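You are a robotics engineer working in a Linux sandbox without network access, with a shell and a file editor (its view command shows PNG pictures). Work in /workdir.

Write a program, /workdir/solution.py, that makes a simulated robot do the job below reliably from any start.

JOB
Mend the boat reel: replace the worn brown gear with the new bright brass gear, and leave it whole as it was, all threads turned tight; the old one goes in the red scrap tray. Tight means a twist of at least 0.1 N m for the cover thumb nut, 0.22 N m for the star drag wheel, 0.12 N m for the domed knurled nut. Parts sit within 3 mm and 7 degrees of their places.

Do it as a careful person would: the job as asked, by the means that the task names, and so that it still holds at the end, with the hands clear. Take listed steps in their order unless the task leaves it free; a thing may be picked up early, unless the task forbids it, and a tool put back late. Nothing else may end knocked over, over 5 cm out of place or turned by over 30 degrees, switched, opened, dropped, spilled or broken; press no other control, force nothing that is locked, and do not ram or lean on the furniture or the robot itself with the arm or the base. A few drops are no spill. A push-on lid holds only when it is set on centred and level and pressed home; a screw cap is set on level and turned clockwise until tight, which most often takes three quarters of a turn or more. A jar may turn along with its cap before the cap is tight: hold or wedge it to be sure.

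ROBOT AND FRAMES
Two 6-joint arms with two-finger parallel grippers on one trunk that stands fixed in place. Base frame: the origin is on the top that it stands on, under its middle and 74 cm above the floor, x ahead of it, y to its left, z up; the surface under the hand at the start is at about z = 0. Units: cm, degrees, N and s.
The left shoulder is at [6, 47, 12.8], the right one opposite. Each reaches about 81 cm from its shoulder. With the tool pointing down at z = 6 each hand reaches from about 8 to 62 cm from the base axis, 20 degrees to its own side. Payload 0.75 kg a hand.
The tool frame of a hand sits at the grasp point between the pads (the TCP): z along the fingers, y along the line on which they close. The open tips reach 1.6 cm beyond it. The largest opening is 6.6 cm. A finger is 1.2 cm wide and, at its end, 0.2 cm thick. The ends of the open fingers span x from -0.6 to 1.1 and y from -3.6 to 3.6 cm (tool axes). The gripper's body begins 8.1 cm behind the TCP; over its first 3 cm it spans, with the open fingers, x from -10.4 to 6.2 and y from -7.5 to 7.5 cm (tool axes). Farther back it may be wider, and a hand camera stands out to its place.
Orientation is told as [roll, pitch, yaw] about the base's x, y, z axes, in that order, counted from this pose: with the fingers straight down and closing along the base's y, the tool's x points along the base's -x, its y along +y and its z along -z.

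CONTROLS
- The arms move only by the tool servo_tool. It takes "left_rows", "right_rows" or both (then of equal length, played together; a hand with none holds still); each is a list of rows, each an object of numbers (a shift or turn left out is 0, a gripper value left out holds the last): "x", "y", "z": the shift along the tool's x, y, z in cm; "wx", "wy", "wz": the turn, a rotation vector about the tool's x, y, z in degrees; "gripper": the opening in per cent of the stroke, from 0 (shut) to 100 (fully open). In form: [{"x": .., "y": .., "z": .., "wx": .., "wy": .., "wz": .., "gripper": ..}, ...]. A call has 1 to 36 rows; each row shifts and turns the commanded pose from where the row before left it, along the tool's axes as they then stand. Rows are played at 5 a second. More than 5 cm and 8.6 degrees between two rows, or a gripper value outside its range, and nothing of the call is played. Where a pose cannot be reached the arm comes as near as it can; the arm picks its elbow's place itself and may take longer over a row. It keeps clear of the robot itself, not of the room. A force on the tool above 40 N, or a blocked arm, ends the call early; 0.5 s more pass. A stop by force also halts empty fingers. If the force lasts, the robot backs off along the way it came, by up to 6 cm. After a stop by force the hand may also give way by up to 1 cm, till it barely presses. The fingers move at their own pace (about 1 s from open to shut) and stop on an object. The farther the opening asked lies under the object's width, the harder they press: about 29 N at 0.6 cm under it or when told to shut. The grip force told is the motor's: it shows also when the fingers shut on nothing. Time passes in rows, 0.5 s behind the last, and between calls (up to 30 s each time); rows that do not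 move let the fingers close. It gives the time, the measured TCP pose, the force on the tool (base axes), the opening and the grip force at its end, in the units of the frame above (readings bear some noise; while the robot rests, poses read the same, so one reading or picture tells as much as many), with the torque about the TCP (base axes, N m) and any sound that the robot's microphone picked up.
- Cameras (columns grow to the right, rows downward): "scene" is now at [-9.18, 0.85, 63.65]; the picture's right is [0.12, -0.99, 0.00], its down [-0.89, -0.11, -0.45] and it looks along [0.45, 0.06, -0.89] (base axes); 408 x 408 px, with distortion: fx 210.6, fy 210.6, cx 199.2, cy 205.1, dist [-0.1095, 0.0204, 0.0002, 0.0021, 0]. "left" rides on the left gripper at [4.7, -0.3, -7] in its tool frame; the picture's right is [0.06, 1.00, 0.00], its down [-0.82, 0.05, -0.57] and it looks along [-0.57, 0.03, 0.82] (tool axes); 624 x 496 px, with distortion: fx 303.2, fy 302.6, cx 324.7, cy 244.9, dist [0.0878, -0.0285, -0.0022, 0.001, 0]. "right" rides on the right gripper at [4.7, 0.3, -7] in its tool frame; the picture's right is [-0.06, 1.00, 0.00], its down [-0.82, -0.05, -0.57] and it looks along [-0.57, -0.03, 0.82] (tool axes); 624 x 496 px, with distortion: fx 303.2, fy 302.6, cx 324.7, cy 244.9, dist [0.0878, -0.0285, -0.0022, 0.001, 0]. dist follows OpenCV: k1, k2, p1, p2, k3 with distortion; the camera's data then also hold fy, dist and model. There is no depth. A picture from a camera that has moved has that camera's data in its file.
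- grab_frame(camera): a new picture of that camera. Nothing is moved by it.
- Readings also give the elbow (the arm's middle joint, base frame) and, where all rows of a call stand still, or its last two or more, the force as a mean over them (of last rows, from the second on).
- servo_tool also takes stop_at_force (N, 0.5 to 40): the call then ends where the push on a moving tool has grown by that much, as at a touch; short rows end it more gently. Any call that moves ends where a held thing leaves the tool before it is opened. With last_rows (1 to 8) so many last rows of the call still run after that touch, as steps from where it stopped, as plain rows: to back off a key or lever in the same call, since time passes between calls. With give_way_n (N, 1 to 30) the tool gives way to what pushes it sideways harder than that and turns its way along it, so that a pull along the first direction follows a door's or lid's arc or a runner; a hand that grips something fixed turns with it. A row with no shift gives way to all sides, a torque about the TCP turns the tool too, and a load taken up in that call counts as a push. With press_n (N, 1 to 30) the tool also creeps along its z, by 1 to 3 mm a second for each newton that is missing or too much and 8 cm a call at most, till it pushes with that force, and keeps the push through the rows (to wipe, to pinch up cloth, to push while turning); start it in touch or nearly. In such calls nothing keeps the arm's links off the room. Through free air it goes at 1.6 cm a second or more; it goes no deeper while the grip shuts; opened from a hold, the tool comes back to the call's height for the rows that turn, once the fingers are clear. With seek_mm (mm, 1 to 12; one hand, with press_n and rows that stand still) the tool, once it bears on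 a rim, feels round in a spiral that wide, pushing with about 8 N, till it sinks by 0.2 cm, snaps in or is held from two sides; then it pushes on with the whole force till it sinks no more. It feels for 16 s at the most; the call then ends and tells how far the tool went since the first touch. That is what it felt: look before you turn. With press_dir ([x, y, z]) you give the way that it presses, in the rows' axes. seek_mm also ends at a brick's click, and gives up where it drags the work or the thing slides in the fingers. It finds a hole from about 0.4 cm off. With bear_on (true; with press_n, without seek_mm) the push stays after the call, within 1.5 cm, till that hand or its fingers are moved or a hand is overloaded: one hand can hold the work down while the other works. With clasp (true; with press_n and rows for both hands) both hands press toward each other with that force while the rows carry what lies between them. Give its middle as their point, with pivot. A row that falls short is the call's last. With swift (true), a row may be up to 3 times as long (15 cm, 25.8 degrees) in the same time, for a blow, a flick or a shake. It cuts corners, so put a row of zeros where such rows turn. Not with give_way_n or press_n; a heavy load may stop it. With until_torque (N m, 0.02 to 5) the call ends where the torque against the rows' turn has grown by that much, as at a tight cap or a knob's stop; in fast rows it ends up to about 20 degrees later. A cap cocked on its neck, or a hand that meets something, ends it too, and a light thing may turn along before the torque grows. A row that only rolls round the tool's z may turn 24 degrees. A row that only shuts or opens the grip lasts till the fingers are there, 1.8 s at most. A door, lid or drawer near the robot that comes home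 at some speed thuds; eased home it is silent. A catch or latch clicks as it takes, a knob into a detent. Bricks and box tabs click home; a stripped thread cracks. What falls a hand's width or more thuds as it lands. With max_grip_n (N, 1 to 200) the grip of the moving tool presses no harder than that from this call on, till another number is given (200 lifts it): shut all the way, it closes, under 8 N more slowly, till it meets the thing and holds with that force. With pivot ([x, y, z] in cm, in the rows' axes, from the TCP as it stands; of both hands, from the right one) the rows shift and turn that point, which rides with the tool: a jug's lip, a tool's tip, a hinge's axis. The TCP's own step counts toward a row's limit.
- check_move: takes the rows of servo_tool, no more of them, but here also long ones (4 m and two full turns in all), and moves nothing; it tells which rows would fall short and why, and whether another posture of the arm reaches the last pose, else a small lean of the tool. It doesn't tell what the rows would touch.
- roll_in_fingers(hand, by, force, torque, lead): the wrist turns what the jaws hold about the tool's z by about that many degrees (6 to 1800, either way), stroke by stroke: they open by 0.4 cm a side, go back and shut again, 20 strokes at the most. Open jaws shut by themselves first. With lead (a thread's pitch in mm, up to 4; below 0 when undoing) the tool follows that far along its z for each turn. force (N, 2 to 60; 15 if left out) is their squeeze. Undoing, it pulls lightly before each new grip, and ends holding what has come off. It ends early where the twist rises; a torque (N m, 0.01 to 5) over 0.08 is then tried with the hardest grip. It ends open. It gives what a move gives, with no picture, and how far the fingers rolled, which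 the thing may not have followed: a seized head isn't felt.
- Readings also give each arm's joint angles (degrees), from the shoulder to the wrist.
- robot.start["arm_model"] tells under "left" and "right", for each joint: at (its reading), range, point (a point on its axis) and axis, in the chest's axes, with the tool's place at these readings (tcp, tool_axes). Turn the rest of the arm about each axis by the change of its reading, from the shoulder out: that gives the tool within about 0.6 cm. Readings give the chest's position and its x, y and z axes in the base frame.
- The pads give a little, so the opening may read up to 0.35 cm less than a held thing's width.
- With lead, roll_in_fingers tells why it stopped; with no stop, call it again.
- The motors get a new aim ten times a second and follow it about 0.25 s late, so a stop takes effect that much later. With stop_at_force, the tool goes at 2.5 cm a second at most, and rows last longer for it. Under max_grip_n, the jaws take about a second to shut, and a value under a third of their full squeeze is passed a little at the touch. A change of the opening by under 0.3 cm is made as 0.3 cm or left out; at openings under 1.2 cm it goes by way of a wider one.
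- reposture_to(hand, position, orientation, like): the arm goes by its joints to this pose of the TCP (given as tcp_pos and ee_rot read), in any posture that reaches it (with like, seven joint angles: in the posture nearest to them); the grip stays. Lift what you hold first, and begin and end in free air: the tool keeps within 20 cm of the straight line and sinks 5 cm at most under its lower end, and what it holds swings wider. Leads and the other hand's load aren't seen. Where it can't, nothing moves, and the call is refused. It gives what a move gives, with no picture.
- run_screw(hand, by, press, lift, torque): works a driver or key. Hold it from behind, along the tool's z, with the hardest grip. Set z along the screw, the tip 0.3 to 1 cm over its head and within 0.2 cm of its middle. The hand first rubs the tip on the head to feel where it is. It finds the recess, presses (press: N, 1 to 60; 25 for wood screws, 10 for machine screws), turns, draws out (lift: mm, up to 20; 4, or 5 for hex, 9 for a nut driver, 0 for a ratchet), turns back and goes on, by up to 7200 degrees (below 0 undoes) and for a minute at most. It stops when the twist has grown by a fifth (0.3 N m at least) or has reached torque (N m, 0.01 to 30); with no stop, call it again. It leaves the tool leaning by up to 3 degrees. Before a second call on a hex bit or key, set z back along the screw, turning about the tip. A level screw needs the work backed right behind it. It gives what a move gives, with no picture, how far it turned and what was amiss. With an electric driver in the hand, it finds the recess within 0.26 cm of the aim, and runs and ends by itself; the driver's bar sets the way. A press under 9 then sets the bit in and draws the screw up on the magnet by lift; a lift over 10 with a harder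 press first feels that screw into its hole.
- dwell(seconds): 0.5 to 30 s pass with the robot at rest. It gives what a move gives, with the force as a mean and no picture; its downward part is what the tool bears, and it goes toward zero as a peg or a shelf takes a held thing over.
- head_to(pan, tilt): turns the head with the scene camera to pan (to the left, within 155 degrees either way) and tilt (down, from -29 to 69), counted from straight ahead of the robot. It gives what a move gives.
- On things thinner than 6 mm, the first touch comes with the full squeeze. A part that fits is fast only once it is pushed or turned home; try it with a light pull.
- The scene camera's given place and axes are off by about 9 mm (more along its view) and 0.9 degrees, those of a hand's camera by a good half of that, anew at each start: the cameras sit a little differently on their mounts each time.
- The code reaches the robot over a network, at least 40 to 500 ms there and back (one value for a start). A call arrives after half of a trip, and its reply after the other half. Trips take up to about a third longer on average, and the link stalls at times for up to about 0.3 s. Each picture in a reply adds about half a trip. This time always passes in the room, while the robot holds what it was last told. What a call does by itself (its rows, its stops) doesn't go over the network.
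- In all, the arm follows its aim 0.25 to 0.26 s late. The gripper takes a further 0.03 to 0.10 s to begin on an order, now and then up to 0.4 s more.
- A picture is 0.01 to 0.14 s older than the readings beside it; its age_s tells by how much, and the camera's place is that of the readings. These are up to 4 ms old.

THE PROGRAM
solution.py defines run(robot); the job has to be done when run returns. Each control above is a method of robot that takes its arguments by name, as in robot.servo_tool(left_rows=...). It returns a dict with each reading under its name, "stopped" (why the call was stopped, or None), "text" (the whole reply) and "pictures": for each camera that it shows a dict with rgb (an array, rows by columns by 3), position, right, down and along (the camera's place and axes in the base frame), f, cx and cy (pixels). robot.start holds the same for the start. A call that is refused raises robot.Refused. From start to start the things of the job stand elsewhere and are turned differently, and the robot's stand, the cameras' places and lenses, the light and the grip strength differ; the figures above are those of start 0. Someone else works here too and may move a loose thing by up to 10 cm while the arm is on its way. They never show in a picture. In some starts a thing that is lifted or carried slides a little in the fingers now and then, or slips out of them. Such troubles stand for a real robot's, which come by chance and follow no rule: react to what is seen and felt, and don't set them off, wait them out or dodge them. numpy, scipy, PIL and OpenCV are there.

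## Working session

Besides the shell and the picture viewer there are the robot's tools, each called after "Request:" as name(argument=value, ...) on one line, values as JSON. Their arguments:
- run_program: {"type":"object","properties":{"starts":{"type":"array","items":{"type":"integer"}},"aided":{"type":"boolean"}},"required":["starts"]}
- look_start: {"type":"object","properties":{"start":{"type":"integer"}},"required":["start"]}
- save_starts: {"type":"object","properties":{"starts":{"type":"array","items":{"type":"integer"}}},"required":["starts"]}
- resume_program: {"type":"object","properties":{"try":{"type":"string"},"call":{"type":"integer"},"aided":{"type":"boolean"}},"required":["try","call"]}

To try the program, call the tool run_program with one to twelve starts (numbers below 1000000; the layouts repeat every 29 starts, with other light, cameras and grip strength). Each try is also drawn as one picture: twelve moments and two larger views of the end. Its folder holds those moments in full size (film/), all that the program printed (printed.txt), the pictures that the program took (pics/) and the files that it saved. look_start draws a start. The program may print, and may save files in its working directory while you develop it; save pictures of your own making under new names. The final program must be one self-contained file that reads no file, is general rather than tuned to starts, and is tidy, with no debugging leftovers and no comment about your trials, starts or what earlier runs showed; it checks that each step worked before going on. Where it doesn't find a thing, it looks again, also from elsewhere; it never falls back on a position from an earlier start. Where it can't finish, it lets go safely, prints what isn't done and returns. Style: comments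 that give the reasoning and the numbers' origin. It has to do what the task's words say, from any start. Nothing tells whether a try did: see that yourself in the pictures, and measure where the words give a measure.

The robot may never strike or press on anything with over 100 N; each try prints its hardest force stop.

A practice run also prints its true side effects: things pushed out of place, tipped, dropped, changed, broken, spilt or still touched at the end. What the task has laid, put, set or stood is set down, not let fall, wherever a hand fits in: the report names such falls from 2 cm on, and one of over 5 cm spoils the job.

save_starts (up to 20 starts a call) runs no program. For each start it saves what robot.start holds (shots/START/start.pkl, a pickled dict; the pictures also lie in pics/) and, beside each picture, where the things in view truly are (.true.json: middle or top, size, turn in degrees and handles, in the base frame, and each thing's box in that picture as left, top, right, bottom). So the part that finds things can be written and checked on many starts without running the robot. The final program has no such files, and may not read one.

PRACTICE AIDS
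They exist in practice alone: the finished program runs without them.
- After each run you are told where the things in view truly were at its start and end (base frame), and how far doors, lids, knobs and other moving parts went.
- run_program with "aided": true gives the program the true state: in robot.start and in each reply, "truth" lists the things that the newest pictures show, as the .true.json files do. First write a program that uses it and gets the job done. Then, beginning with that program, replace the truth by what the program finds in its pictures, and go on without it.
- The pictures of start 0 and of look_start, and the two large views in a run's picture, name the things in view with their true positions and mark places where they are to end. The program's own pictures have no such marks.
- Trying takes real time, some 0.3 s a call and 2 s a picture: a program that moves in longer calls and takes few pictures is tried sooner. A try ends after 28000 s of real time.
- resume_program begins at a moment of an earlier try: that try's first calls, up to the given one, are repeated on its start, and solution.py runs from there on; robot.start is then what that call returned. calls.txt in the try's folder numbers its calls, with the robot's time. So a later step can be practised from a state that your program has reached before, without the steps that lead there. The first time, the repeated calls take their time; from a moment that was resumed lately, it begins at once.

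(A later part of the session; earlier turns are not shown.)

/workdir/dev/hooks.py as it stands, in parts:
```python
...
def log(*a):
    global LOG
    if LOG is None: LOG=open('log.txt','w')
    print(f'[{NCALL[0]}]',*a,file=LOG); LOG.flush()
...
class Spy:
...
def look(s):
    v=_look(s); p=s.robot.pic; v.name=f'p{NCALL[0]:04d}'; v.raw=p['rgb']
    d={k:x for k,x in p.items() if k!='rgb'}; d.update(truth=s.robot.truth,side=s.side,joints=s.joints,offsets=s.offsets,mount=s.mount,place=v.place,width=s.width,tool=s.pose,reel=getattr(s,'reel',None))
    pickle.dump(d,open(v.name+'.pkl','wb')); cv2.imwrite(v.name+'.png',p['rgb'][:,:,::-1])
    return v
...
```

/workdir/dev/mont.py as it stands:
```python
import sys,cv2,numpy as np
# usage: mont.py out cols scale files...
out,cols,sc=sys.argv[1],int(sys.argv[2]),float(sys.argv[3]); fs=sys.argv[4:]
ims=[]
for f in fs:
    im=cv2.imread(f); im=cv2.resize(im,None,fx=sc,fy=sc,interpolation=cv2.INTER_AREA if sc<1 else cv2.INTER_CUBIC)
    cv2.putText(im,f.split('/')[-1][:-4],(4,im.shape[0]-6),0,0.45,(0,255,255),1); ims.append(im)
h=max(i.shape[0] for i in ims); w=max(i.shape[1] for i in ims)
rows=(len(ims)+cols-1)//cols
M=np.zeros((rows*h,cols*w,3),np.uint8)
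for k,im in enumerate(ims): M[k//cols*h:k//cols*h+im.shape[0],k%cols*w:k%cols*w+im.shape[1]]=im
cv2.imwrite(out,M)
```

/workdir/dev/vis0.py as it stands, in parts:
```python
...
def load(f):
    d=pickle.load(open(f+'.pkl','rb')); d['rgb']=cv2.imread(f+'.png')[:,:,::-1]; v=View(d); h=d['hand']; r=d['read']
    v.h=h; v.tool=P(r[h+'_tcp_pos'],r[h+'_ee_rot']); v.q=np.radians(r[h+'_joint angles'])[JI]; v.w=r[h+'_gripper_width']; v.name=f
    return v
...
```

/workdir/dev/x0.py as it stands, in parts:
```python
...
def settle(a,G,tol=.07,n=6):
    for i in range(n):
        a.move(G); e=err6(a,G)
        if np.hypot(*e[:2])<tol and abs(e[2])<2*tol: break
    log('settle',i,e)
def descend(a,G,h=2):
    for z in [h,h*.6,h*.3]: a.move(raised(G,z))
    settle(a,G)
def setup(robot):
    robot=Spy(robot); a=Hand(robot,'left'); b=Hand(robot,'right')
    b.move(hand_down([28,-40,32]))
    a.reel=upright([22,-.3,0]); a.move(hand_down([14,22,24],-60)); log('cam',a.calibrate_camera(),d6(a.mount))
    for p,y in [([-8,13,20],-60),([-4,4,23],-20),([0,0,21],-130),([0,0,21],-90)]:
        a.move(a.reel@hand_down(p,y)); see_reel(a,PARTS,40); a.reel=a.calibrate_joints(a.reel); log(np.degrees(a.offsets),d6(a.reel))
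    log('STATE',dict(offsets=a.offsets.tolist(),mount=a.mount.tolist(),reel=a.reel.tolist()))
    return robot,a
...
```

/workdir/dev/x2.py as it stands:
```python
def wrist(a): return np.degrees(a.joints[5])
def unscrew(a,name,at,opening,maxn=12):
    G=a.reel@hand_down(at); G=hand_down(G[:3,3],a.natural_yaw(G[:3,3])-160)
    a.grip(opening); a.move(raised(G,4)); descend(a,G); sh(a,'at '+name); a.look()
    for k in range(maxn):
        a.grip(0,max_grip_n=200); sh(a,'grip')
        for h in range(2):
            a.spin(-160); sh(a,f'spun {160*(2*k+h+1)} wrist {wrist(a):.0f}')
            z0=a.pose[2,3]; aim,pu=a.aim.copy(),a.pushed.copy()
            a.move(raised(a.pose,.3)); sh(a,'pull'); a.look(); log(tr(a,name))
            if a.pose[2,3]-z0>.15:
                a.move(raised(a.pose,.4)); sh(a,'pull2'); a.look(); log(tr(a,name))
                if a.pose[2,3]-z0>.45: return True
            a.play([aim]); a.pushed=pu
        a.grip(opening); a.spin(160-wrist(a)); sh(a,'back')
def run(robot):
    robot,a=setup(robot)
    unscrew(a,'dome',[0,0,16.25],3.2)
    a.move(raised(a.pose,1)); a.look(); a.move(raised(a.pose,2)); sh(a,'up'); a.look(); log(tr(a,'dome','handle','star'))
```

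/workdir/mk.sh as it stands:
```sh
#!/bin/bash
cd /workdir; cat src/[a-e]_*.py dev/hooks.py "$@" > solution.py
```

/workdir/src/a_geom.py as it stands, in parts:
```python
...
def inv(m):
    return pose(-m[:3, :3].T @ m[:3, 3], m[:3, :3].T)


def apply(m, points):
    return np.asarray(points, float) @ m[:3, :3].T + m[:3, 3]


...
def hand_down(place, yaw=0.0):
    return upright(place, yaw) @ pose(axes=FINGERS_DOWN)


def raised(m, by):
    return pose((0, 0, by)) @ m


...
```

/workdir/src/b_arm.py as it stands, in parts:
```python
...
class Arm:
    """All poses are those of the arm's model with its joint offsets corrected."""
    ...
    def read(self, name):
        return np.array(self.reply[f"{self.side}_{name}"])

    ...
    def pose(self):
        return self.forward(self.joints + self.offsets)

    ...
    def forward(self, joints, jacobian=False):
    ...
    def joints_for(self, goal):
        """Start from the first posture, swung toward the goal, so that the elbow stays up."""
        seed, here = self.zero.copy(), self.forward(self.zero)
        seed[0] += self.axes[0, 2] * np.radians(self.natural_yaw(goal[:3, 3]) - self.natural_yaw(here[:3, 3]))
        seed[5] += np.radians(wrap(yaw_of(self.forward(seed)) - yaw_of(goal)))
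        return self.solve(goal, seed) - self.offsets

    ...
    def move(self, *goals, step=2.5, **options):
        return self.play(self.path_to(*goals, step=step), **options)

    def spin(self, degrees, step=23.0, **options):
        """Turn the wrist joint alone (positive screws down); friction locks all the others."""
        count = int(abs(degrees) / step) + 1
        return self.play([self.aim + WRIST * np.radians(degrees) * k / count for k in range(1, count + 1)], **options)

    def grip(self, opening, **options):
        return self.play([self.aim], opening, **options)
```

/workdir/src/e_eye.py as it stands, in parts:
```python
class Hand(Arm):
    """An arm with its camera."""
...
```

```bash
cd /workdir && tail -n +11 runs/012_start3/log.txt | cut -c1-220; python3 dev/mont.py m.png 3 0.7 $(ls runs/012_start3/p00*.png | tail -6)
```

```text
[24] settle 0 [ 0.03 -0.05  0.01 -0.28  0.08  0.11]
[24] at dome t 26.4 [ 0.03 -0.05 16.26] tilt [-0.08 -0.28] yaw 129.2 F [  7.1 -22.5   5.3] Tz 0.02 w 3.16 0.1
[26] grip t 27.7 [ 0.04 -0.04 16.25] tilt [-0.21 -0.26] yaw 129.2 F [  6.7 -20.    1.8] Tz 0.03 w 1.97 31.3
[27]    >> servo_tool {} left hand out of reach, approached as far as the arm can: row 1 (row 1: joint 6 at its end (1 is at the shoulder); short by 0.1 cm and 10.0 degrees)
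[27] spun 160 wrist -174 t 28.5 [ 0.03 -0.05 16.25] tilt [-0.27 -0.33] yaw 117.4 F [  3.5 -14.4   0.2] Tz 0.22 w 1.96 32.4
[28] pull t 29.3 [ 0.02 -0.02 16.29] tilt [-0.22 -0.22] yaw 116.4 F [ -4.2   8.9 -25.2] Tz 0.01 w 1.96 31.9
[29] [('domed knu', [22.0, -0.3, 15.3], -95.0, 0)]
[31]    >> servo_tool {} left hand out of reach, approached as far as the arm can: row 1 (row 1: joint 6 at its end (1 is at the shoulder); short by 0.1 cm and 23.0 degrees)
[31] spun 320 wrist -175 t 31.0 [ 0.01 -0.02 16.3 ] tilt [-0.18 -0.31] yaw 116.3 F [  6.7 -22.9   5.8] Tz -0.03 w 1.96 31.7
[32] pull t 31.8 [ 0.01 -0.02 16.3 ] tilt [-0.18 -0.31] yaw 116.3 F [ 0.8 -0.7 -9.8] Tz -0.06 w 1.96 31.8
[33] [('domed knu', [22.0, -0.3, 15.3], -95.0, 0)]
[36] back t 37.3 [ 0.02  0.02 16.14] tilt [-0.09 -0.36] yaw 90.6 F [ 2.  -4.9 -3.8] Tz -0.02 w 3.15 0.1
[37] grip t 38.3 [ 0.    0.03 16.14] tilt [ 0.01 -0.24] yaw 91.4 F [  3.4 -10.8   0. ] Tz -0.01 w 1.97 32.2
[38] spun 480 wrist 2 t 40.3 [-0.12  0.32 16.15] tilt [-0.26  0.45] yaw -66.9 F [ 1.2 -5.5  2.4] Tz 0.27 w 1.94 31.9
[39] pull t 41.1 [-0.13  0.36 16.27] tilt [-0.4   0.57] yaw -68.3 F [ -6.3  25.2 -26.3] Tz 0.03 w 1.94 31.9
[40] [('domed knu', [22.0, -0.3, 15.3], -106.0, 0)]
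[42]    >> servo_tool {} stopped in row 6 (left hand): the held thing left the tool; the commanded pose is now the measured one
[42] spun 640 wrist -124 t 44.1 [ 1.61  0.6  16.29] tilt [ 1.5  -0.12] yaw 168.8 F [ 2.6 -5.   3.7] Tz -0.02 w 0.0 25.0
[43] pull t 44.9 [ 1.59  0.66 16.45] tilt [1.45 0.1 ] yaw 168.8 F [-4.4 13.2 -7.5] Tz -0.01 w 0.0 25.2
[44] [('domed knu', [22.0, -0.3, 15.3], -106.0, 0)]
[45] pull2 t 45.8 [ 1.6   0.65 16.82] tilt [1.45 0.1 ] yaw 168.8 F [-4.7 13.4 -7.3] Tz -0.04 w 0.0 25.0
[46] [('domed knu', [22.0, -0.3, 15.3], -106.0, 0)]
[49] up t 47.8 [ 1.64  0.63 20.12] tilt [ 1.68 -0.25] yaw 168.9 F [-7.6 20.9 -8.2] Tz -0.02 w 0.0 24.8
[50] [('twin knob', [22.0, -0.3, 15.5], -90.0, 0), ('star drag', [22.0, -0.5, 13.2], -90.0, 0), ('domed knu', [22.0, -0.3, 15.3], -106.0, 0)]
```

View /workdir/m.png

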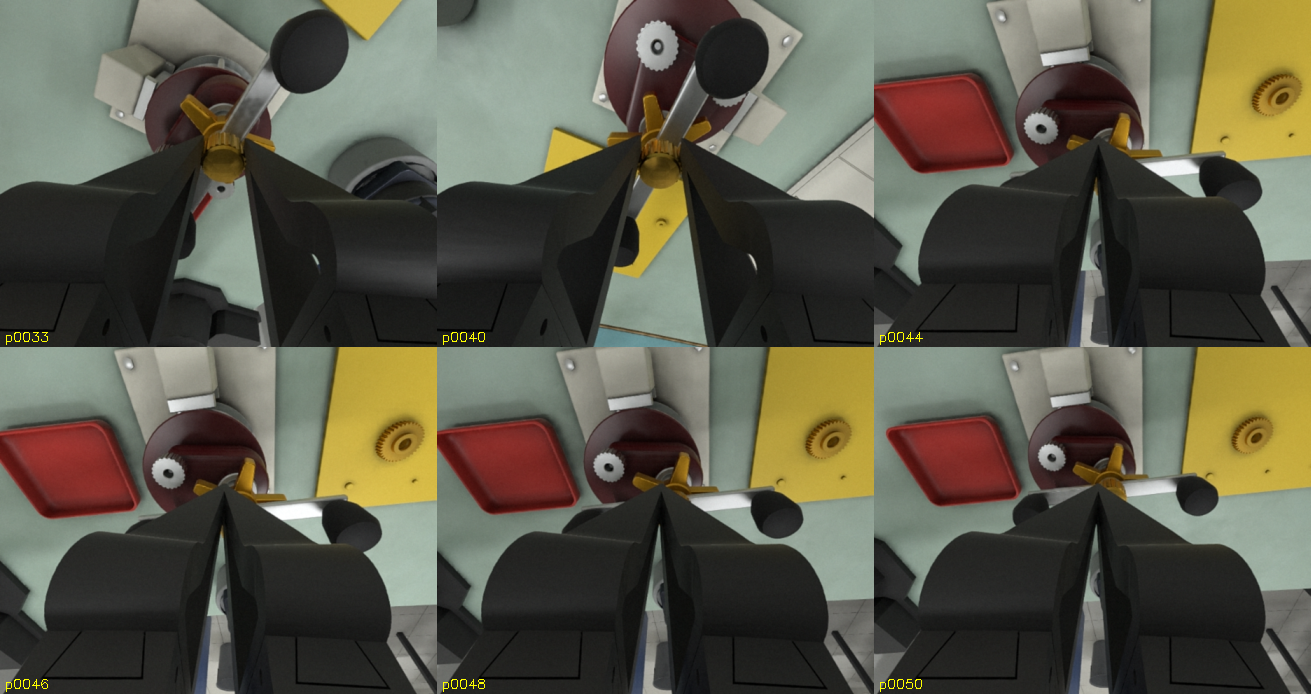

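```bash
cd /workdir && sed -i 's/wrap(yaw_of(self.forward(seed)) - yaw_of(goal))/wrap(yaw_of(goal) - yaw_of(self.forward(seed)))/; s/(positive screws down)/(positive undoes)/' src/b_arm.py && sed -i 's/a.spin(-160)/a.spin(160)/; s/a.spin(160-wrist(a))/a.spin(-160-wrist(a))/' dev/x2.py && ./mk.sh dev/x0.py dev/x2.py
```

```text
(no output)
```

Request:
run_program(starts=[3], aided=true)

```text
start 3: the program ran to its end; ended at 157 s after 139 calls; force stops 1, the hardest at 44 N; side effects: none; picture: runs/013_start3/film.png
truly, at the start (base frame, cm): bright brass gear middle [20.4, -16.9, 1.6], turned -31.0 degrees; gear case cover middle [22.0, 1.0, 9.9], turned -90.0 degrees; twin knob handle middle [22.0, -0.3, 15.6], turned -90.0 degrees; cover thumb nut middle [24.1, 3.8, 11.3], turned -90.0 degrees; cover thumb nut middle [19.9, 3.8, 11.3], turned -90.0 degrees; star drag wheel middle [22.0, -0.5, 13.2], turned -90.0 degrees; domed knurled nut middle [22.0, -0.3, 15.3], turned -90.0 degrees; red scrap tray top [21.3, 18.0, 0.4], turned -90.0 degrees; red scrap tray middle [21.3, 18.0, 1.1], turned -90.0 degrees; yellow parts board middle [22.9, -22.3, 0.9], turned -91.0 degrees; surf reel spool middle [30.8, 38.8, 3.0], turned -90.0 degrees; leaflet middle [53.4, 1.3, 13.3], turned -92.0 degrees; clutch hood middle [20.3, 38.5, 1.7], turned -90.0 degrees; white parts board middle [27.2, 45.0, 0.8], turned -90.0 degrees; roller clutch middle [19.8, 46.2, 1.6], turned -90.0 degrees; surf reel rotor middle [30.6, 50.5, 3.7], turned -90.0 degrees
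truly, at the end (base frame, cm): bright brass gear middle [20.4, -16.9, 1.6], turned -31.0 degrees; gear case cover middle [22.0, 1.0, 9.9], turned -90.0 degrees; twin knob handle middle [22.1, -0.3, 15.5], turned 36.0 degrees; cover thumb nut middle [24.1, 3.8, 11.3], turned -90.0 degrees; cover thumb nut middle [19.9, 3.8, 11.3], turned -90.0 degrees; star drag wheel middle [22.0, -0.5, 13.2], turned -90.0 degrees; domed knurled nut middle [22.0, -0.3, 15.9], turned -137.0 degrees; red scrap tray top [21.3, 18.0, 0.4], turned -90.0 degrees; red scrap tray middle [21.3, 18.0, 1.1], turned -90.0 degrees; yellow parts board middle [22.9, -22.3, 0.9], turned -91.0 degrees; leaflet middle [53.4, 1.3, 13.3], turned -92.0 degrees; clutch hood middle [20.3, 38.5, 1.7], turned -90.0 degrees; surf reel spool middle [30.8, 38.8, 3.0], turned -90.0 degrees
```

```bash
cd /workdir && tail -n +11 runs/013_start3/log.txt | cut -c1-220; python3 dev/mont.py m.png 3 0.7 $(ls runs/013_start3/p0*.png | tail -6)
```

```text
[29] settle 5 [-0.12  0.01 -0.12  0.34  0.21 -0.08]
[29] at dome t 31.1 [-0.12  0.01 16.13] tilt [-0.21  0.34] yaw 129.0 F [-5.3 16.  -4.4] Tz -0.01 w 3.16 0.0
[31] grip t 32.4 [-0.1   0.04 16.13] tilt [-0.21  0.34] yaw 129.1 F [-5.  16.7  0.7] Tz -0.05 w 1.97 31.4
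[32] spun 160 wrist -3 t 34.5 [ 0.02 -0.1  16.18] tilt [-0.24  0.03] yaw -71.2 F [-2.1 12.2 -0.8] Tz -0.06 w 1.97 32.3
[33] pull t 35.3 [ 0.02 -0.1  16.18] tilt [-0.24  0.03] yaw -71.0 F [-2.1 10.9 -4. ] Tz -0.04 w 1.97 32.1
[34] [('domed knu', [22.0, -0.3, 15.3], 70.0, 0)]
[36] spun 320 wrist 157 t 38.2 [-0.01  0.09 16.21] tilt [-0.36  0.54] yaw 88.6 F [-2.3 14.1  3.3] Tz -0.04 w 1.97 32.4
[37] pull t 39.0 [-0.01  0.09 16.21] tilt [-0.27  0.64] yaw 89.1 F [-6.7 22.5 -8.4] Tz -0.04 w 1.97 32.0
[38] [('domed knu', [22.0, -0.3, 15.4], -129.0, 0)]
[41] back t 44.3 [-0.12 -0.09 16.17] tilt [-0.42  0.27] yaw 132.3 F [-2.3  8.3 -0.9] Tz 0.01 w 3.16 0.0
[42] grip t 45.3 [-0.05 -0.03 16.14] tilt [-0.33  0.32] yaw 131.8 F [-5.2 16.5 -0.6] Tz 0.04 w 1.97 31.8
[43] spun 480 wrist -1 t 47.3 [-0.06 -0.02 16.17] tilt [-0.35  0.35] yaw -69.3 F [-2.1  6.4  7.7] Tz -0.05 w 1.97 32.1
[44] pull t 48.1 [-0.06 -0.02 16.17] tilt [-0.39  0.46] yaw -68.6 F [-6.  21.  -8.4] Tz -0.02 w 1.97 31.9
[45] [('domed knu', [22.0, -0.3, 15.4], 30.0, 0)]
[47] spun 640 wrist 159 t 51.0 [-0.06 -0.03 16.19] tilt [-0.4   0.57] yaw 90.7 F [-1.9  6.   7.4] Tz 0.0 w 1.97 32.1
[48] pull t 51.8 [-0.06 -0.03 16.19] tilt [-0.41  0.58] yaw 91.1 F [-2.9 10.6 -1.2] Tz -0.03 w 1.97 31.9
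[49] [('domed knu', [22.0, -0.3, 15.4], -170.0, 0)]
[52] back t 57.0 [-0.08 -0.18 16.14] tilt [-0.35  0.2 ] yaw 132.4 F [-3.1  9.2 -1.8] Tz 0.02 w 3.16 0.0
[53] grip t 58.2 [ 0.07 -0.12 16.14] tilt [-0.41  0.26] yaw 131.8 F [-0.3  3.5  1.1] Tz 0.05 w 1.96 31.6
[54] spun 800 wrist -1 t 60.2 [-0.04  0.08 16.13] tilt [-0.51  0.83] yaw -69.2 F [ 3.9 -5.9 14.5] Tz 0.0 w 1.96 32.7
[55] pull t 61.0 [-0.04  0.08 16.14] tilt [-0.49  0.74] yaw -68.6 F [-1.6  8.5  2.5] Tz -0.04 w 1.96 32.0
[56] [('domed knu', [22.0, -0.3, 15.5], -13.0, 0)]
[58] spun 960 wrist 159 t 64.0 [-0.03 -0.13 16.16] tilt [-0.31  0.27] yaw 90.8 F [-0.8  8.   1.8] Tz -0.04 w 1.96 31.8
[59] pull t 64.8 [-0.03 -0.13 16.16] tilt [-0.32  0.28] yaw 91.3 F [-3.8 12.9 -4.7] Tz -0.05 w 1.96 32.3
[60] [('domed knu', [22.0, -0.3, 15.5], 147.0, 0)]
[63] back t 70.5 [-0.13 -0.18 16.05] tilt [-0.49  0.21] yaw 132.3 F [-3.9  7.7 -2.8] Tz 0.0 w 3.15 0.1
[64] grip t 71.6 [ 0.05 -0.12 16.05] tilt [-0.19  0.31] yaw 131.9 F [-2.4  6.1  0.2] Tz 0.05 w 1.96 32.1
[65] spun 1120 wrist -1 t 73.6 [-0.06  0.06 16.09] tilt [-0.58  0.7 ] yaw -69.0 F [-1.6  4.6  8.3] Tz -0.01 w 1.96 31.8
[66] pull t 74.4 [-0.06  0.06 16.09] tilt [-0.59  0.71] yaw -68.3 F [-5.4 17.  -2.2] Tz -0.07 w 1.96 31.8
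[67] [('domed knu', [22.0, -0.3, 15.6], -57.0, 0)]
[69] spun 1280 wrist 160 t 77.3 [-0.03 -0.12 16.11] tilt [-0.22  0.28] yaw 91.2 F [0.6 1.5 6.2] Tz -0.03 w 1.96 32.2
[70] pull t 78.1 [-0.03 -0.12 16.12] tilt [-0.23  0.39] yaw 91.7 F [ -4.7  18.3 -10.5] Tz -0.04 w 1.96 32.4
[71] [('domed knu', [22.0, -0.3, 15.6], 103.0, 0)]
[74] back t 83.5 [-0.17 -0.27 15.99] tilt [-0.36  0.05] yaw 132.2 F [-0.2  1.   1.5] Tz 0.0 w 3.15 0.0
[75] grip t 84.9 [ 0.15 -0.22 16.05] tilt [-0.22  0.03] yaw 132.0 F [-2.7 13.8 -0.6] Tz 0.0 w 1.96 32.0
[76] spun 1440 wrist 0 t 87.0 [-0.11  0.17 16.03] tilt [-0.63  1.12] yaw -68.5 F [-4.2 12.5  4.4] Tz -0.01 w 1.96 32.2
[77] pull t 87.8 [-0.11  0.17 16.03] tilt [-0.63  1.12] yaw -68.5 F [-4.2 12.7  0.4] Tz -0.06 w 1.96 32.3
[78] [('domed knu', [22.0, -0.3, 15.7], -103.0, 0)]
[80] spun 1600 wrist 159 t 90.8 [-0.02 -0.25 16.07] tilt [-0.22  0.07] yaw 90.8 F [-0.7  3.9  0.2] Tz -0.08 w 1.96 31.7
[81] pull t 91.6 [-0.01 -0.25 16.08] tilt [-0.23  0.08] yaw 91.4 F [-5.  15.4 -7.2] Tz -0.04 w 1.96 31.8
[82] [('domed knu', [22.0, -0.3, 15.7], 57.0, 0)]
[85] back t 97.0 [-0.07 -0.23 16.06] tilt [-0.43  0.13] yaw 132.3 F [ 1.3 -3.6  3.9] Tz 0.04 w 3.15 0.0
[86] grip t 98.2 [ 0.09 -0.16 16.06] tilt [-0.35  0.18] yaw 131.9 F [ 1.2 -1.3  2.4] Tz 0.04 w 1.96 31.5
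[87] spun 1760 wrist -1 t 100.1 [-0.08  0.13 16.07] tilt [-0.77  0.95] yaw -69.0 F [-2.1  8.5  7.6] Tz -0.06 w 1.96 32.0
[88] pull t 100.9 [-0.08  0.13 16.07] tilt [-0.78  0.96] yaw -68.4 F [-5.  19.2 -3.5] Tz -0.06 w 1.96 31.8
[89] [('domed knu', [22.0, -0.3, 15.8], -147.0, 0)]
[91] spun 1920 wrist 160 t 103.8 [-0.01 -0.19 16.08] tilt [-0.22  0.18] yaw 91.1 F [-1.9  8.3 -0.8] Tz -0.01 w 1.96 31.7
[92] pull t 104.7 [-0.01 -0.19 16.09] tilt [-0.33  0.29] yaw 91.7 F [-5.9 16.5 -5.6] Tz -0.06 w 1.96 31.7
[93] [('domed knu', [22.0, -0.3, 15.8], 13.0, 0)]
[96] back t 110.0 [-0.09 -0.19 16.02] tilt [-0.41  0.27] yaw 132.0 F [-1.5  6.1 -1.8] Tz 0.02 w 3.25 0.0
[97] grip t 111.2 [ 0.12 -0.17 16.04] tilt [-0.05  0.29] yaw 131.7 F [ 1.8 -1.   1.9] Tz 0.04 w 1.96 32.1
[98] spun 2080 wrist -1 t 113.2 [-0.06  0.13 16.06] tilt [-0.67  0.99] yaw -69.2 F [-3.1 10.4  5.7] Tz -0.01 w 1.96 32.2
[99] pull t 114.0 [-0.06  0.13 16.06] tilt [-0.68  0.99] yaw -68.7 F [-7.6 24.1 -8. ] Tz -0.03 w 1.96 32.5
[100] [('domed knu', [22.0, -0.3, 15.8], 167.0, 0)]
[102] spun 2240 wrist 160 t 117.2 [-0.05 -0.15 16.05] tilt [-0.22  0.28] yaw 91.5 F [-0.5  2.1  4.6] Tz -0.04 w 1.96 32.1
[103] pull t 118.0 [-0.04 -0.15 16.07] tilt [-0.33  0.29] yaw 91.6 F [-2.5 10.2 -2.8] Tz -0.04 w 1.96 32.3
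[104] [('domed knu', [22.0, -0.3, 15.9], -33.0, 0)]
[107] back t 123.3 [-0.14 -0.14 15.95] tilt [-0.54  0.42] yaw 132.1 F [-2.4  5.3  0. ] Tz 0.02 w 3.25 0.0
[108] grip t 124.5 [ 0.03 -0.13 15.93] tilt [-0.11  0.37] yaw 131.6 F [-3.7 12.7  0.5] Tz 0.02 w 1.96 31.7
[109] spun 2400 wrist -1 t 126.5 [-0.05  0.05 15.94] tilt [-0.51  0.83] yaw -69.1 F [-0.1  5.3  2.8] Tz -0.03 w 1.96 32.1
[110] pull t 127.3 [-0.04  0.05 15.94] tilt [-0.53  0.84] yaw -68.5 F [-4.8 16.1 -5. ] Tz -0.02 w 1.96 32.2
[111] [('domed knu', [22.0, -0.3, 15.9], 126.0, 1)]
[113] spun 2560 wrist 159 t 130.2 [-0.05 -0.17 16.1 ] tilt [-0.31  0.37] yaw 90.9 F [-1.9  7.   0.7] Tz -0.02 w 1.96 31.9
[114] pull t 131.0 [-0.05 -0.16 16.09] tilt [-0.32  0.48] yaw 91.4 F [-2.8 14.5 -6.3] Tz -0.01 w 1.96 31.8
[115] [('domed knu', [22.0, -0.3, 16.0], -74.0, 1)]
[118] back t 136.3 [-0.1  -0.12 15.8 ] tilt [-0.39  0.56] yaw 132.5 F [-2.1  7.4 -3.1] Tz -0.02 w 3.15 0.2
[119] grip t 137.3 [ 0.01 -0.06 15.87] tilt [-0.31  0.61] yaw 131.9 F [-4.9 16.8 -1.9] Tz 0.01 w 1.82 31.6
[120] spun 2720 wrist -0 t 139.3 [-0.02  0.03 15.87] tilt [-0.42  0.87] yaw -68.8 F [-1.   9.4  1.2] Tz 0.01 w 1.84 32.9
[121] pull t 140.3 [-0.02  0.02 15.87] tilt [-0.34  0.91] yaw -68.3 F [-0.5  6.  -2.9] Tz -0.04 w 1.8 31.4
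[122] [('domed knu', [22.0, -0.3, 16.1], 81.0, 3)]
[124] spun 2880 wrist 160 t 143.2 [-0.06 -0.12 15.89] tilt [-0.51  0.58] yaw 91.1 F [-1.1  9.  -0.2] Tz 0.0 w 1.77 31.9
[125] pull t 144.0 [-0.07 -0.08 15.92] tilt [-0.52  0.69] yaw 91.7 F [-4.8 16.4 -7.3] Tz 0.03 w 1.77 32.7
[126] [('domed knu', [22.0, -0.4, 16.4], -120.0, 6)]
[129] back t 149.3 [-0.13 -0.13 15.92] tilt [-0.53  0.57] yaw 132.4 F [0.9 0.9 1.5] Tz -0.01 w 3.15 0.0
[130] grip t 150.3 [ 0.03 -0.04 15.92] tilt [-0.29  0.74] yaw 131.6 F [-3.4 11.4  0.3] Tz 0.04 w 1.96 31.8
[131]    >> servo_tool {} stops so far: 1, the hardest at 44 N | stopped in row 6 (left hand): the force on the tool passed its limit at 44 N (the readings are from after the stop); the commanded pose is now the measured
[131] spun 3040 wrist -75 t 152.1 [ 1.22  0.93 15.92] tilt [0.28 2.42] yaw -142.7 F [-1.5  7.8 -1.9] Tz 0.04 w 1.09 32.2
[132]    >> servo_tool {} stops so far: 1, the hardest at 44 N
[132] pull t 153.0 [ 1.2   0.89 16.36] tilt [0.33 2.19] yaw -143.0 F [-2.3  9.8 -2.6] Tz 0.01 w 1.09 31.9
[133] [('domed knu', [22.0, -0.3, 15.9], -135.0, 0)]
[134]    >> servo_tool {} stops so far: 1, the hardest at 44 N
[134] pull2 t 153.9 [ 1.16  0.89 16.44] tilt [0.33 2.19] yaw -143.1 F [-4.  16.4 -8. ] Tz 0.0 w 1.09 32.1
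[135] [('domed knu', [22.0, -0.3, 15.9], -135.0, 0)]
[136]    >> servo_tool {} stops so far: 1, the hardest at 44 N | stopped in row 1 (left hand): the held thing left the tool; the commanded pose is now the measured one
[138]    >> servo_tool {} stops so far: 1, the hardest at 44 N
[138] up t 156.4 [ 1.15  0.88 19.53] tilt [0.05 1.73] yaw -143.4 F [-7.8 20.7 -8. ] Tz 0.05 w 0.0 25.2
[139] [('twin knob', [22.1, -0.3, 15.5], 36.0, 2), ('star drag', [22.0, -0.5, 13.2], -90.0, 0), ('domed knu', [22.0, -0.3, 15.9], -137.0, 0)]
```

View /workdir/m.png

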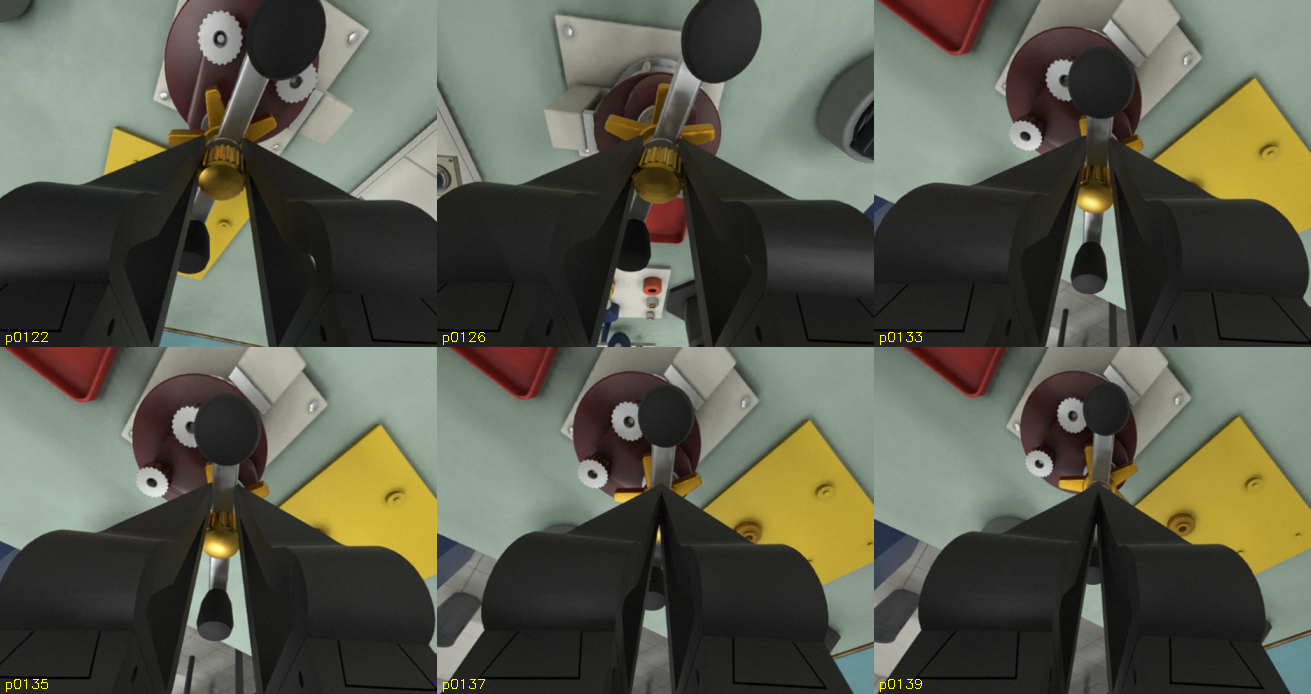

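```bash
cd /workdir && cat >> dev/hooks.py <<'E'
REC=[]
_play=Arm.play
def play(s,path,opening=None,**k):
    q0=s.joints.copy(); a0=s.aim.copy(); r=_play(s,path,opening,**k)
    m,J=s.forward(s.joints,True); J=J.copy(); J[:3]/=100
    w=np.r_[s.read('wrist_force'),s.read('wrist_torque')]
    REC.append(dict(n=NCALL[0],side=s.side,t=s.reply['time'],q0=q0,a0=a0,path=np.array(path),q=s.joints.copy(),w=w,tau=J.T@w,J=J,m=m,stopped=r,k=k,opening=opening,width=s.width,tag=TAG[0]))
    return r
TAG=['']
Arm.play=play
def dump(): pickle.dump(REC,open('rec.pkl','wb'))
E
cat > dev/x3.py <<'E'
def run(robot):
    robot=Spy(robot); a=Hand(robot,'left'); b=Hand(robot,'right')
    b.move(hand_down([28,-40,32]))
    a.move(hand_down([22,2,23],-70)); a.move(hand_down([22,2,22],-70))
    c=a.joints.copy()
    for j,amp in [(0,1.0),(1,3.0),(2,2.0),(3,1.2),(4,1.2)]:
        TAG[0]=f'j{j}'
        for s in [.25,.5,.75,1,.75,.5,.25,0,-.25,-.5,-.75,-1,-.75,-.5,-.25,0]:
            a.play([c+np.eye(6)[j]*np.radians(amp*s)]*4)
    TAG[0]='wait'
    a.play([c+np.radians([1,3,2,1,1,0])]*4)
    for k in range(3): a.play([a.aim]*25)
    TAG[0]='spin'
    for k in [160,-320,320,-160]: a.spin(k); a.play([a.aim]*4)
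    TAG[0]='tiny'
    for k in range(10): a.play([a.aim+np.radians([0,0,0,0,.08,0])]*4)
    for k in range(10): a.play([a.aim+np.radians([0,.05,0,0,0,0])]*4)
    dump()
E
./mk.sh dev/x0.py dev/x3.py
```

```text
(no output)
```

Request:
run_program(starts=[3,6], aided=true)

```text
start 3: the program ran to its end; ended at 181 s after 115 calls; force stops 0; side effects: none; picture: runs/014_start3/film.png
truly, at the start (base frame, cm): bright brass gear middle [20.4, -16.9, 1.6], turned -31.0 degrees; gear case cover middle [22.0, 1.0, 9.9], turned -90.0 degrees; twin knob handle middle [22.0, -0.3, 15.6], turned -90.0 degrees; cover thumb nut middle [24.1, 3.8, 11.3], turned -90.0 degrees; cover thumb nut middle [19.9, 3.8, 11.3], turned -90.0 degrees; star drag wheel middle [22.0, -0.5, 13.2], turned -90.0 degrees; domed knurled nut middle [22.0, -0.3, 15.3], turned -90.0 degrees; red scrap tray top [21.3, 18.0, 0.4], turned -90.0 degrees; red scrap tray middle [21.3, 18.0, 1.1], turned -90.0 degrees; yellow parts board middle [22.9, -22.3, 0.9], turned -91.0 degrees; surf reel spool middle [30.8, 38.8, 3.0], turned -90.0 degrees; leaflet middle [53.4, 1.3, 13.3], turned -92.0 degrees; clutch hood middle [20.3, 38.5, 1.7], turned -90.0 degrees; white parts board middle [27.2, 45.0, 0.8], turned -90.0 degrees; roller clutch middle [19.8, 46.2, 1.6], turned -90.0 degrees; surf reel rotor middle [30.6, 50.5, 3.7], turned -90.0 degrees
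truly, at the end (base frame, cm): bright brass gear middle [20.4, -16.9, 1.6], turned -31.0 degrees; gear case cover middle [22.0, 1.0, 9.9], turned -90.0 degrees; twin knob handle middle [22.0, -0.3, 15.6], turned -91.0 degrees; cover thumb nut middle [24.1, 3.8, 11.3], turned -90.0 degrees; cover thumb nut middle [19.9, 3.8, 11.3], turned -90.0 degrees; star drag wheel middle [22.0, -0.5, 13.2], turned -90.0 degrees; red scrap tray top [21.3, 18.0, 0.4], turned -90.0 degrees; red scrap tray middle [21.3, 18.0, 1.1], turned -90.0 degrees; yellow parts board middle [22.9, -22.3, 0.9], turned -91.0 degrees; leaflet middle [53.4, 1.3, 13.3], turned -92.0 degrees; clutch hood middle [20.3, 38.5, 1.7], turned -90.0 degrees; surf reel spool middle [30.8, 38.8, 3.0], turned -90.0 degrees

start 6: the program ran to its end; ended at 180 s after 115 calls; force stops 0; side effects: bt nut is still touched; picture: runs/014_start6/film.png
truly, at the start (base frame, cm): bright brass gear middle [23.6, -15.7, 1.6], turned -163.0 degrees; gear case cover middle [22.0, 1.0, 9.9], turned -90.0 degrees; twin knob handle middle [22.0, -0.3, 15.6], turned -90.0 degrees; cover thumb nut middle [24.1, 3.8, 11.3], turned -90.0 degrees; cover thumb nut middle [19.9, 3.8, 11.3], turned -90.0 degrees; star drag wheel middle [22.0, -0.5, 13.2], turned -90.0 degrees; domed knurled nut middle [22.0, -0.3, 15.3], turned -90.0 degrees; red scrap tray top [21.3, 18.0, 0.4], turned -90.0 degrees; red scrap tray middle [21.3, 18.0, 1.1], turned -90.0 degrees; yellow parts board middle [27.2, -22.4, 0.9], turned -109.0 degrees; surf reel spool middle [30.8, 38.8, 3.0], turned -90.0 degrees; leaflet middle [54.6, 3.8, 13.3], turned -86.0 degrees; clutch hood middle [20.3, 38.5, 1.7], turned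 -90.0 degrees; white parts board middle [27.2, 45.0, 0.8], turned -90.0 degrees; roller clutch middle [19.8, 46.2, 1.6], turned -90.0 degrees; surf reel rotor middle [30.6, 50.5, 3.7], turned -90.0 degrees
truly, at the end (base frame, cm): bright brass gear middle [23.6, -15.7, 1.6], turned -163.0 degrees; gear case cover middle [22.0, 1.0, 9.9], turned -90.0 degrees; twin knob handle middle [22.0, -0.3, 15.6], turned -87.0 degrees; cover thumb nut middle [24.1, 3.8, 11.3], turned -90.0 degrees; cover thumb nut middle [19.9, 3.8, 11.3], turned -90.0 degrees; star drag wheel middle [22.0, -0.5, 13.2], turned -90.0 degrees; domed knurled nut middle [22.0, -0.3, 15.3], turned -111.0 degrees; red scrap tray top [21.3, 18.0, 0.4], turned -90.0 degrees; red scrap tray middle [21.3, 18.0, 1.1], turned -90.0 degrees; yellow parts board middle [27.2, -22.4, 0.9], turned -109.0 degrees; leaflet middle [54.6, 3.8, 13.3], turned -86.0 degrees; clutch hood middle [20.3, 38.5, 1.7], turned -90.0 degrees; surf reel spool middle [30.8, 38.8, 3.0], turned -90.0 degrees
```

```bash
cd /workdir && python3 - <<'E'
import pickle,numpy as np
np.set_printoptions(precision=2,suppress=True,linewidth=200,sign=' ',floatmode='fixed')
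R=pickle.load(open('runs/014_start3/rec.pkl','rb'))
c=R[2]['q']
for r in R[2:]:
    if r['tag'] in('j0','j3'): continue
    print(r['tag'],np.degrees(r['path'][-1]-c)[[1,2,4]],np.degrees(r['q']-c)[:5],r['tau'][:5])
E
```

```text
 [-1.28  0.37 -0.17] [ 0.00  0.00  0.00  0.00  0.00] [ 0.28 -1.72 -4.83  0.04 -3.43]
j1 [ 0.75  0.00  0.00] [ 0.02  0.39  0.19 -0.40  0.03] [ 0.27  1.88  5.07  0.12  3.52]
j1 [ 1.50  0.00  0.00] [ 0.04  1.11  0.16 -0.39  0.03] [-0.19  1.56  4.26 -0.08  2.99]
j1 [ 2.25  0.00  0.00] [ 0.07  1.91  0.12 -0.48 -0.12] [-0.24  1.02  3.18 -0.10  2.27]
j1 [ 3.00  0.00  0.00] [ 0.02  2.50  0.14 -0.39 -0.23] [-0.64  0.37  2.77 -0.20  2.26]
j1 [ 2.25  0.00  0.00] [ 0.19  2.42  0.31 -0.48 -0.32] [ 0.06 -1.36 -2.78  0.11 -1.89]
j1 [ 1.50  0.00  0.00] [ 0.20  2.41  0.34 -0.38 -0.15] [ 0.20 -0.06 -0.74  0.03 -0.53]
j1 [ 0.75  0.00  0.00] [ 0.18  2.47  0.06 -0.38  0.17] [-0.35  3.05  2.93 -0.07  0.80]
j1 [ 0.00  0.00  0.00] [ 0.20  1.72  0.20 -0.49 -0.32] [-0.05 -0.56 -5.33  0.01 -4.55]
j1 [-0.75  0.00  0.00] [ 0.19  1.11  0.13 -0.49 -0.24] [ 0.26  1.07 -2.29  0.03 -2.90]
j1 [-1.50  0.00  0.00] [ 0.17  0.21  0.04 -0.30 -0.05] [ 0.06  0.22 -2.94  0.06 -2.92]
j1 [-2.25  0.00  0.00] [ 0.18 -0.08  0.09 -0.30  0.19] [ 0.36  2.99  1.35  0.07 -0.69]
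j1 [-3.00  0.00  0.00] [ 0.19 -1.34  0.12 -0.42 -0.17] [-0.07  0.20 -3.46 -0.06 -3.27]
j1 [-2.25  0.00  0.00] [ 0.17 -1.37  0.29 -0.42 -0.42] [-0.00 -1.47 -4.42 -0.11 -3.22]
j1 [-1.50  0.00  0.00] [ 0.16 -1.32  0.20 -0.42 -0.27] [-0.29  0.27  0.81 -0.05  0.40]
j1 [-0.75  0.00  0.00] [ 0.21 -1.23  0.09 -0.41  0.04] [-0.34  0.68  2.59 -0.22  2.20]
j1 [ 0.00  0.00  0.00] [ 0.21 -0.24 -0.18 -0.41  0.22] [-0.14  0.83  3.18 -0.09  2.63]
j2 [ 0.00  0.50  0.00] [ 0.21 -0.33  0.45 -0.30 -0.12] [ 0.20 -2.33 -2.96  0.01 -1.26]
j2 [ 0.00  1.00  0.00] [ 0.21 -0.34  0.54 -0.30 -0.11] [-0.34 -2.42 -2.01 -0.16 -0.54]
j2 [ 0.00  1.50  0.00] [ 0.18 -0.25  1.18 -0.29 -0.13] [ 0.23 -2.30 -2.28  0.14 -0.78]
j2 [ 0.00  2.00  0.00] [ 0.18 -0.25  1.97 -0.29 -0.22] [ 0.07 -2.44 -2.92  0.05 -1.10]
j2 [ 0.00  1.50  0.00] [ 0.17 -0.24  1.95 -0.29 -0.11] [ 0.05  1.57  4.72  0.07  3.39]
j2 [ 0.00  1.00  0.00] [ 0.18 -0.24  1.38 -0.29 -0.04] [ 0.47  2.34  5.32  0.18  3.48]
j2 [ 0.00  0.50  0.00] [ 0.18 -0.25  0.57 -0.30  0.07] [-0.43  2.38  5.62 -0.18  3.73]
j2 [ 0.00  0.00  0.00] [ 0.19 -0.16 -0.06 -0.30  0.33] [-0.03  1.98  5.04  0.06  3.60]
j2 [ 0.00 -0.50  0.00] [ 0.15 -0.11 -0.47 -0.30  0.39] [ 0.18  2.54  5.63  0.04  3.90]
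j2 [ 0.00 -1.00  0.00] [ 0.20 -0.07 -1.26 -0.41  0.33] [ 0.19  1.94  5.45  0.17  4.01]
j2 [ 0.00 -1.50  0.00] [ 0.21 -0.09 -1.20 -0.42  0.10] [-0.17  0.58  2.55 -0.08  2.31]
j2 [ 0.00 -2.00  0.00] [ 0.17 -0.10 -1.83 -0.32  0.13] [ 0.10  1.57  3.61  0.01  2.61]
j2 [ 0.00 -1.50  0.00] [ 0.17 -0.08 -1.85 -0.52  0.24] [-0.43  1.12  3.40 -0.08  2.44]
j2 [ 0.00 -1.00  0.00] [ 0.18 -0.09 -1.19 -0.52 -0.12] [ 0.06 -2.30 -2.92 -0.05 -1.26]
j2 [ 0.00 -0.50  0.00] [ 0.15 -0.02 -0.86 -0.41  0.08] [ 0.15  0.07  0.81  0.07  0.56]
j2 [ 0.00  0.00  0.00] [ 0.20 -0.02 -0.35 -0.51 -0.02] [ 0.41 -0.90 -0.53  0.15 -0.15]
j4 [ 0.00  0.00  0.30] [ 0.18 -0.09 -0.07 -0.61  0.16] [-0.22 -0.36  1.04 -0.14  1.20]
j4 [ 0.00  0.00  0.60] [ 0.21 -0.06 -0.12 -0.60  0.58] [-0.11  0.88  2.88 -0.12  2.04]
j4 [ 0.00  0.00  0.90] [ 0.17 -0.03 -0.11 -0.50  1.05] [ 0.02  1.35  4.08 -0.05  2.90]
j4 [ 0.00  0.00  1.20] [ 0.17 -0.03 -0.11 -0.50  1.05] [ 0.08  0.60  1.41 -0.07  0.91]
j4 [ 0.00  0.00  0.90] [ 0.17 -0.06 -0.07 -0.50  1.03] [-0.41  2.01  4.83 -0.20  3.20]
j4 [ 0.00  0.00  0.60] [ 0.18  0.17 -0.59 -0.50  1.33] [-0.45  2.61  5.71 -0.24  3.73]
j4 [ 0.00  0.00  0.30] [ 0.19  0.08 -0.48 -0.50  0.60] [ 0.20 -1.76 -2.15  0.05 -0.85]
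j4 [ 0.00  0.00  0.00] [ 0.19  0.11 -0.52 -0.50  0.62] [-0.06  0.54  2.05 -0.05  1.67]
j4 [ 0.00  0.00 -0.30] [ 0.20  0.16 -0.56 -0.51  0.01] [-0.15 -1.87 -2.17 -0.09 -0.80]
j4 [ 0.00  0.00 -0.60] [ 0.20  0.16 -0.56 -0.51  0.01] [-0.25 -1.43 -0.92 -0.12  0.14]
j4 [ 0.00  0.00 -0.90] [ 0.20  0.07 -0.07 -0.51 -0.89] [ 0.26 -1.95 -2.81  0.07 -1.35]
j4 [ 0.00  0.00 -1.20] [ 0.20  0.07 -0.07 -0.51 -0.89] [-0.03  2.29  5.02 -0.00  3.31]
j4 [ 0.00  0.00 -0.90] [ 0.20  0.07 -0.07 -0.51 -0.89] [-0.29 -0.99 -0.42 -0.15  0.26]
j4 [ 0.00  0.00 -0.60] [ 0.21  0.13  0.13 -0.51 -1.05] [ 0.03 -2.35 -3.69 -0.02 -1.96]
j4 [ 0.00  0.00 -0.30] [ 0.21  0.14  0.12 -0.51 -0.46] [-0.24  1.50  3.57 -0.18  2.34]
j4 [ 0.00  0.00  0.00] [ 0.22  0.06  0.37 -0.50 -0.52] [ 0.18 -2.48 -4.05 -0.04 -2.25]
wait [ 3.00  2.00  1.00] [ 0.77  2.14  2.17  0.54  0.49] [-0.80 -1.89 -1.59 -0.37 -0.49]
wait [ 3.00  2.00  1.00] [ 0.77  2.14  2.17  0.54  0.49] [-0.52 -2.36 -2.03 -0.29 -0.62]
wait [ 3.00  2.00  1.00] [ 0.77  2.11  2.21  0.53  0.48] [-0.17 -2.23 -1.96 -0.13 -0.65]
wait [ 3.00  2.00  1.00] [ 0.77  2.11  2.21  0.53  0.48] [-0.70 -2.24 -1.92 -0.34 -0.60]
spin [ 3.00  2.00  1.00] [ 1.04  2.87  1.93  0.54  1.12] [ 0.14  1.17  4.25  0.03  3.12]
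spin [ 3.00  2.00  1.00] [ 1.06  2.84  1.99  0.49  1.07] [-0.53  1.26  4.29 -0.23  3.10]
spin [ 3.00  2.00  1.00] [ 1.09  2.85  1.73  0.50  1.66] [-0.54 -2.52  0.20 -0.26  1.97]
spin [ 3.00  2.00  1.00] [ 1.11  2.75  1.87  0.46  1.17] [ 0.45 -1.07 -0.04  0.11  0.78]
spin [ 3.00  2.00  1.00] [ 1.06  3.00  1.65  0.45  1.25] [ 0.12  0.98  2.80 -0.01  1.90]
spin [ 3.00  2.00  1.00] [ 1.05  2.97  1.70  0.46  1.32] [ 0.10  1.54  3.82 -0.05  2.43]
spin [ 3.00  2.00  1.00] [ 1.15  2.85  1.67  0.58  1.07] [-0.50 -0.55  0.76 -0.15  0.99]
spin [ 3.00  2.00  1.00] [ 1.18  2.82  1.73  0.46  1.05] [-0.12  0.28  2.53 -0.02  1.99]
tiny [ 3.00  2.00  1.08] [ 1.18  2.82  1.73  0.46  1.05] [-0.27 -0.95 -0.13 -0.03  0.40]
tiny [ 3.00  2.00  1.16] [ 1.18  2.82  1.73  0.45  1.05] [ 0.04 -1.24 -1.48  0.11 -0.71]
tiny [ 3.00  2.00  1.24] [ 1.18  2.82  1.73  0.45  1.05] [ 0.02 -1.39 -1.78  0.07 -0.89]
tiny [ 3.00  2.00  1.32] [ 1.18  2.82  1.75  0.45  1.03] [-0.19 -1.45 -1.84  0.05 -0.95]
tiny [ 3.00  2.00  1.40] [ 1.21  2.80  2.14  0.46  1.06] [ 0.45 -0.51 -0.41  0.12 -0.26]
tiny [ 3.00  2.00  1.48] [ 1.21  2.80  2.14  0.46  1.06] [-0.37 -0.74 -0.58 -0.23 -0.29]
tiny [ 3.00  2.00  1.56] [ 1.21  2.80  2.14  0.46  1.06] [-0.01 -0.61 -0.29 -0.09 -0.13]
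tiny [ 3.00  2.00  1.64] [ 1.20  2.84  2.08  0.46  1.18] [-0.03 -0.74 -0.87 -0.06 -0.57]
tiny [ 3.00  2.00  1.72] [ 1.20  2.89  1.98  0.46  1.53] [ 0.72 -0.20  0.77  0.20  0.66]
tiny [ 3.00  2.00  1.80] [ 1.20  2.89  1.98  0.46  1.53] [-0.05  0.17  1.03 -0.10  0.66]
tiny [ 3.05  2.00  1.80] [ 1.20  2.88  2.00  0.46  1.51] [ 0.27 -0.62  0.10  0.05  0.39]
tiny [ 3.10  2.00  1.80] [ 1.18  2.83  2.08  0.46  1.68] [ 0.75  1.72  4.14  0.21  2.63]
tiny [ 3.15  2.00  1.80] [ 1.18  2.83  2.08  0.46  1.68] [ 0.12  1.15  3.73 -0.07  2.71]
tiny [ 3.20  2.00  1.80] [ 1.18  2.83  2.08  0.46  1.68] [ 0.18  0.81  3.30  0.00  2.51]
tiny [ 3.25  2.00  1.80] [ 1.18  2.83  2.08  0.46  1.68] [ 0.37  0.71  2.46  0.08  1.85]
tiny [ 3.30  2.00  1.80] [ 1.18  2.83  2.08  0.46  1.68] [-0.03 -0.82  0.30 -0.10  0.97]
tiny [ 3.35  2.00  1.80] [ 1.20  2.90  2.10  0.46  1.70] [-0.30  1.24  3.82 -0.19  2.63]
tiny [ 3.40  2.00  1.80] [ 1.20  2.90  2.10  0.46  1.70] [-0.02  0.22  2.73 -0.15  2.32]
tiny [ 3.45  2.00  1.80] [ 1.20  2.90  2.10  0.46  1.70] [ 0.04  0.46  2.73 -0.05  2.16]
tiny [ 3.50  2.00  1.80] [ 1.20  2.89  2.12  0.46  1.68] [-0.36 -0.71  0.91 -0.20  1.36]
```

```bash
cd /workdir && python3 - <<'E'
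p='/workdir/src/b_arm.py'; s=open(p).read()
s=s.replace('''    def grip(self, opening, **options):
        return self.play([self.aim], opening, **options)
''','''    def relax(self, opening=None, **options):
        """Centre the commands in the dead bands, so that nothing drives the arm on."""
        return self.play([self.aim - self.pushed], opening, **options)

    def grip(self, opening, **options):
        return self.play([self.aim], opening, **options)
''')
open(p,'w').write(s)
E
cat > dev/x4.py <<'E'
def run(robot):
    robot,a=setup(robot)
    a.grip(3.4)
    for z,xs in [(16.1,[-1.0,-.8,-.6,-.3,0,.5,1.0,1.3,1.6]),(16.6,[1.6,1.3,1.0,.5,0,-.3,-.6,-.8]),(16.9,[.4]),(17.05,[.4]),(17.2,[.4]),(17.35,[.4])]:
        for x in xs:
            G=a.reel@hand_down([0,0,z],-90)@pose([-x,0,0])
            if z==16.1 and x==-1: descend(a,G)
            else: settle(a,G)
            p0=apply(inv(a.pose)@a.reel,[0,0,15]); a.grip(0,max_grip_n=8); w1=a.width; p1=apply(inv(a.pose)@a.reel,[0,0,15]); a.look()
            log('nut in tool',p0,'->',p1,'w',w1,a.read('gripper_force')); a.grip(3.4)
    a.move(raised(a.pose,4)); dump()
E
./mk.sh dev/x0.py dev/x4.py
```

```text
(no output)
```

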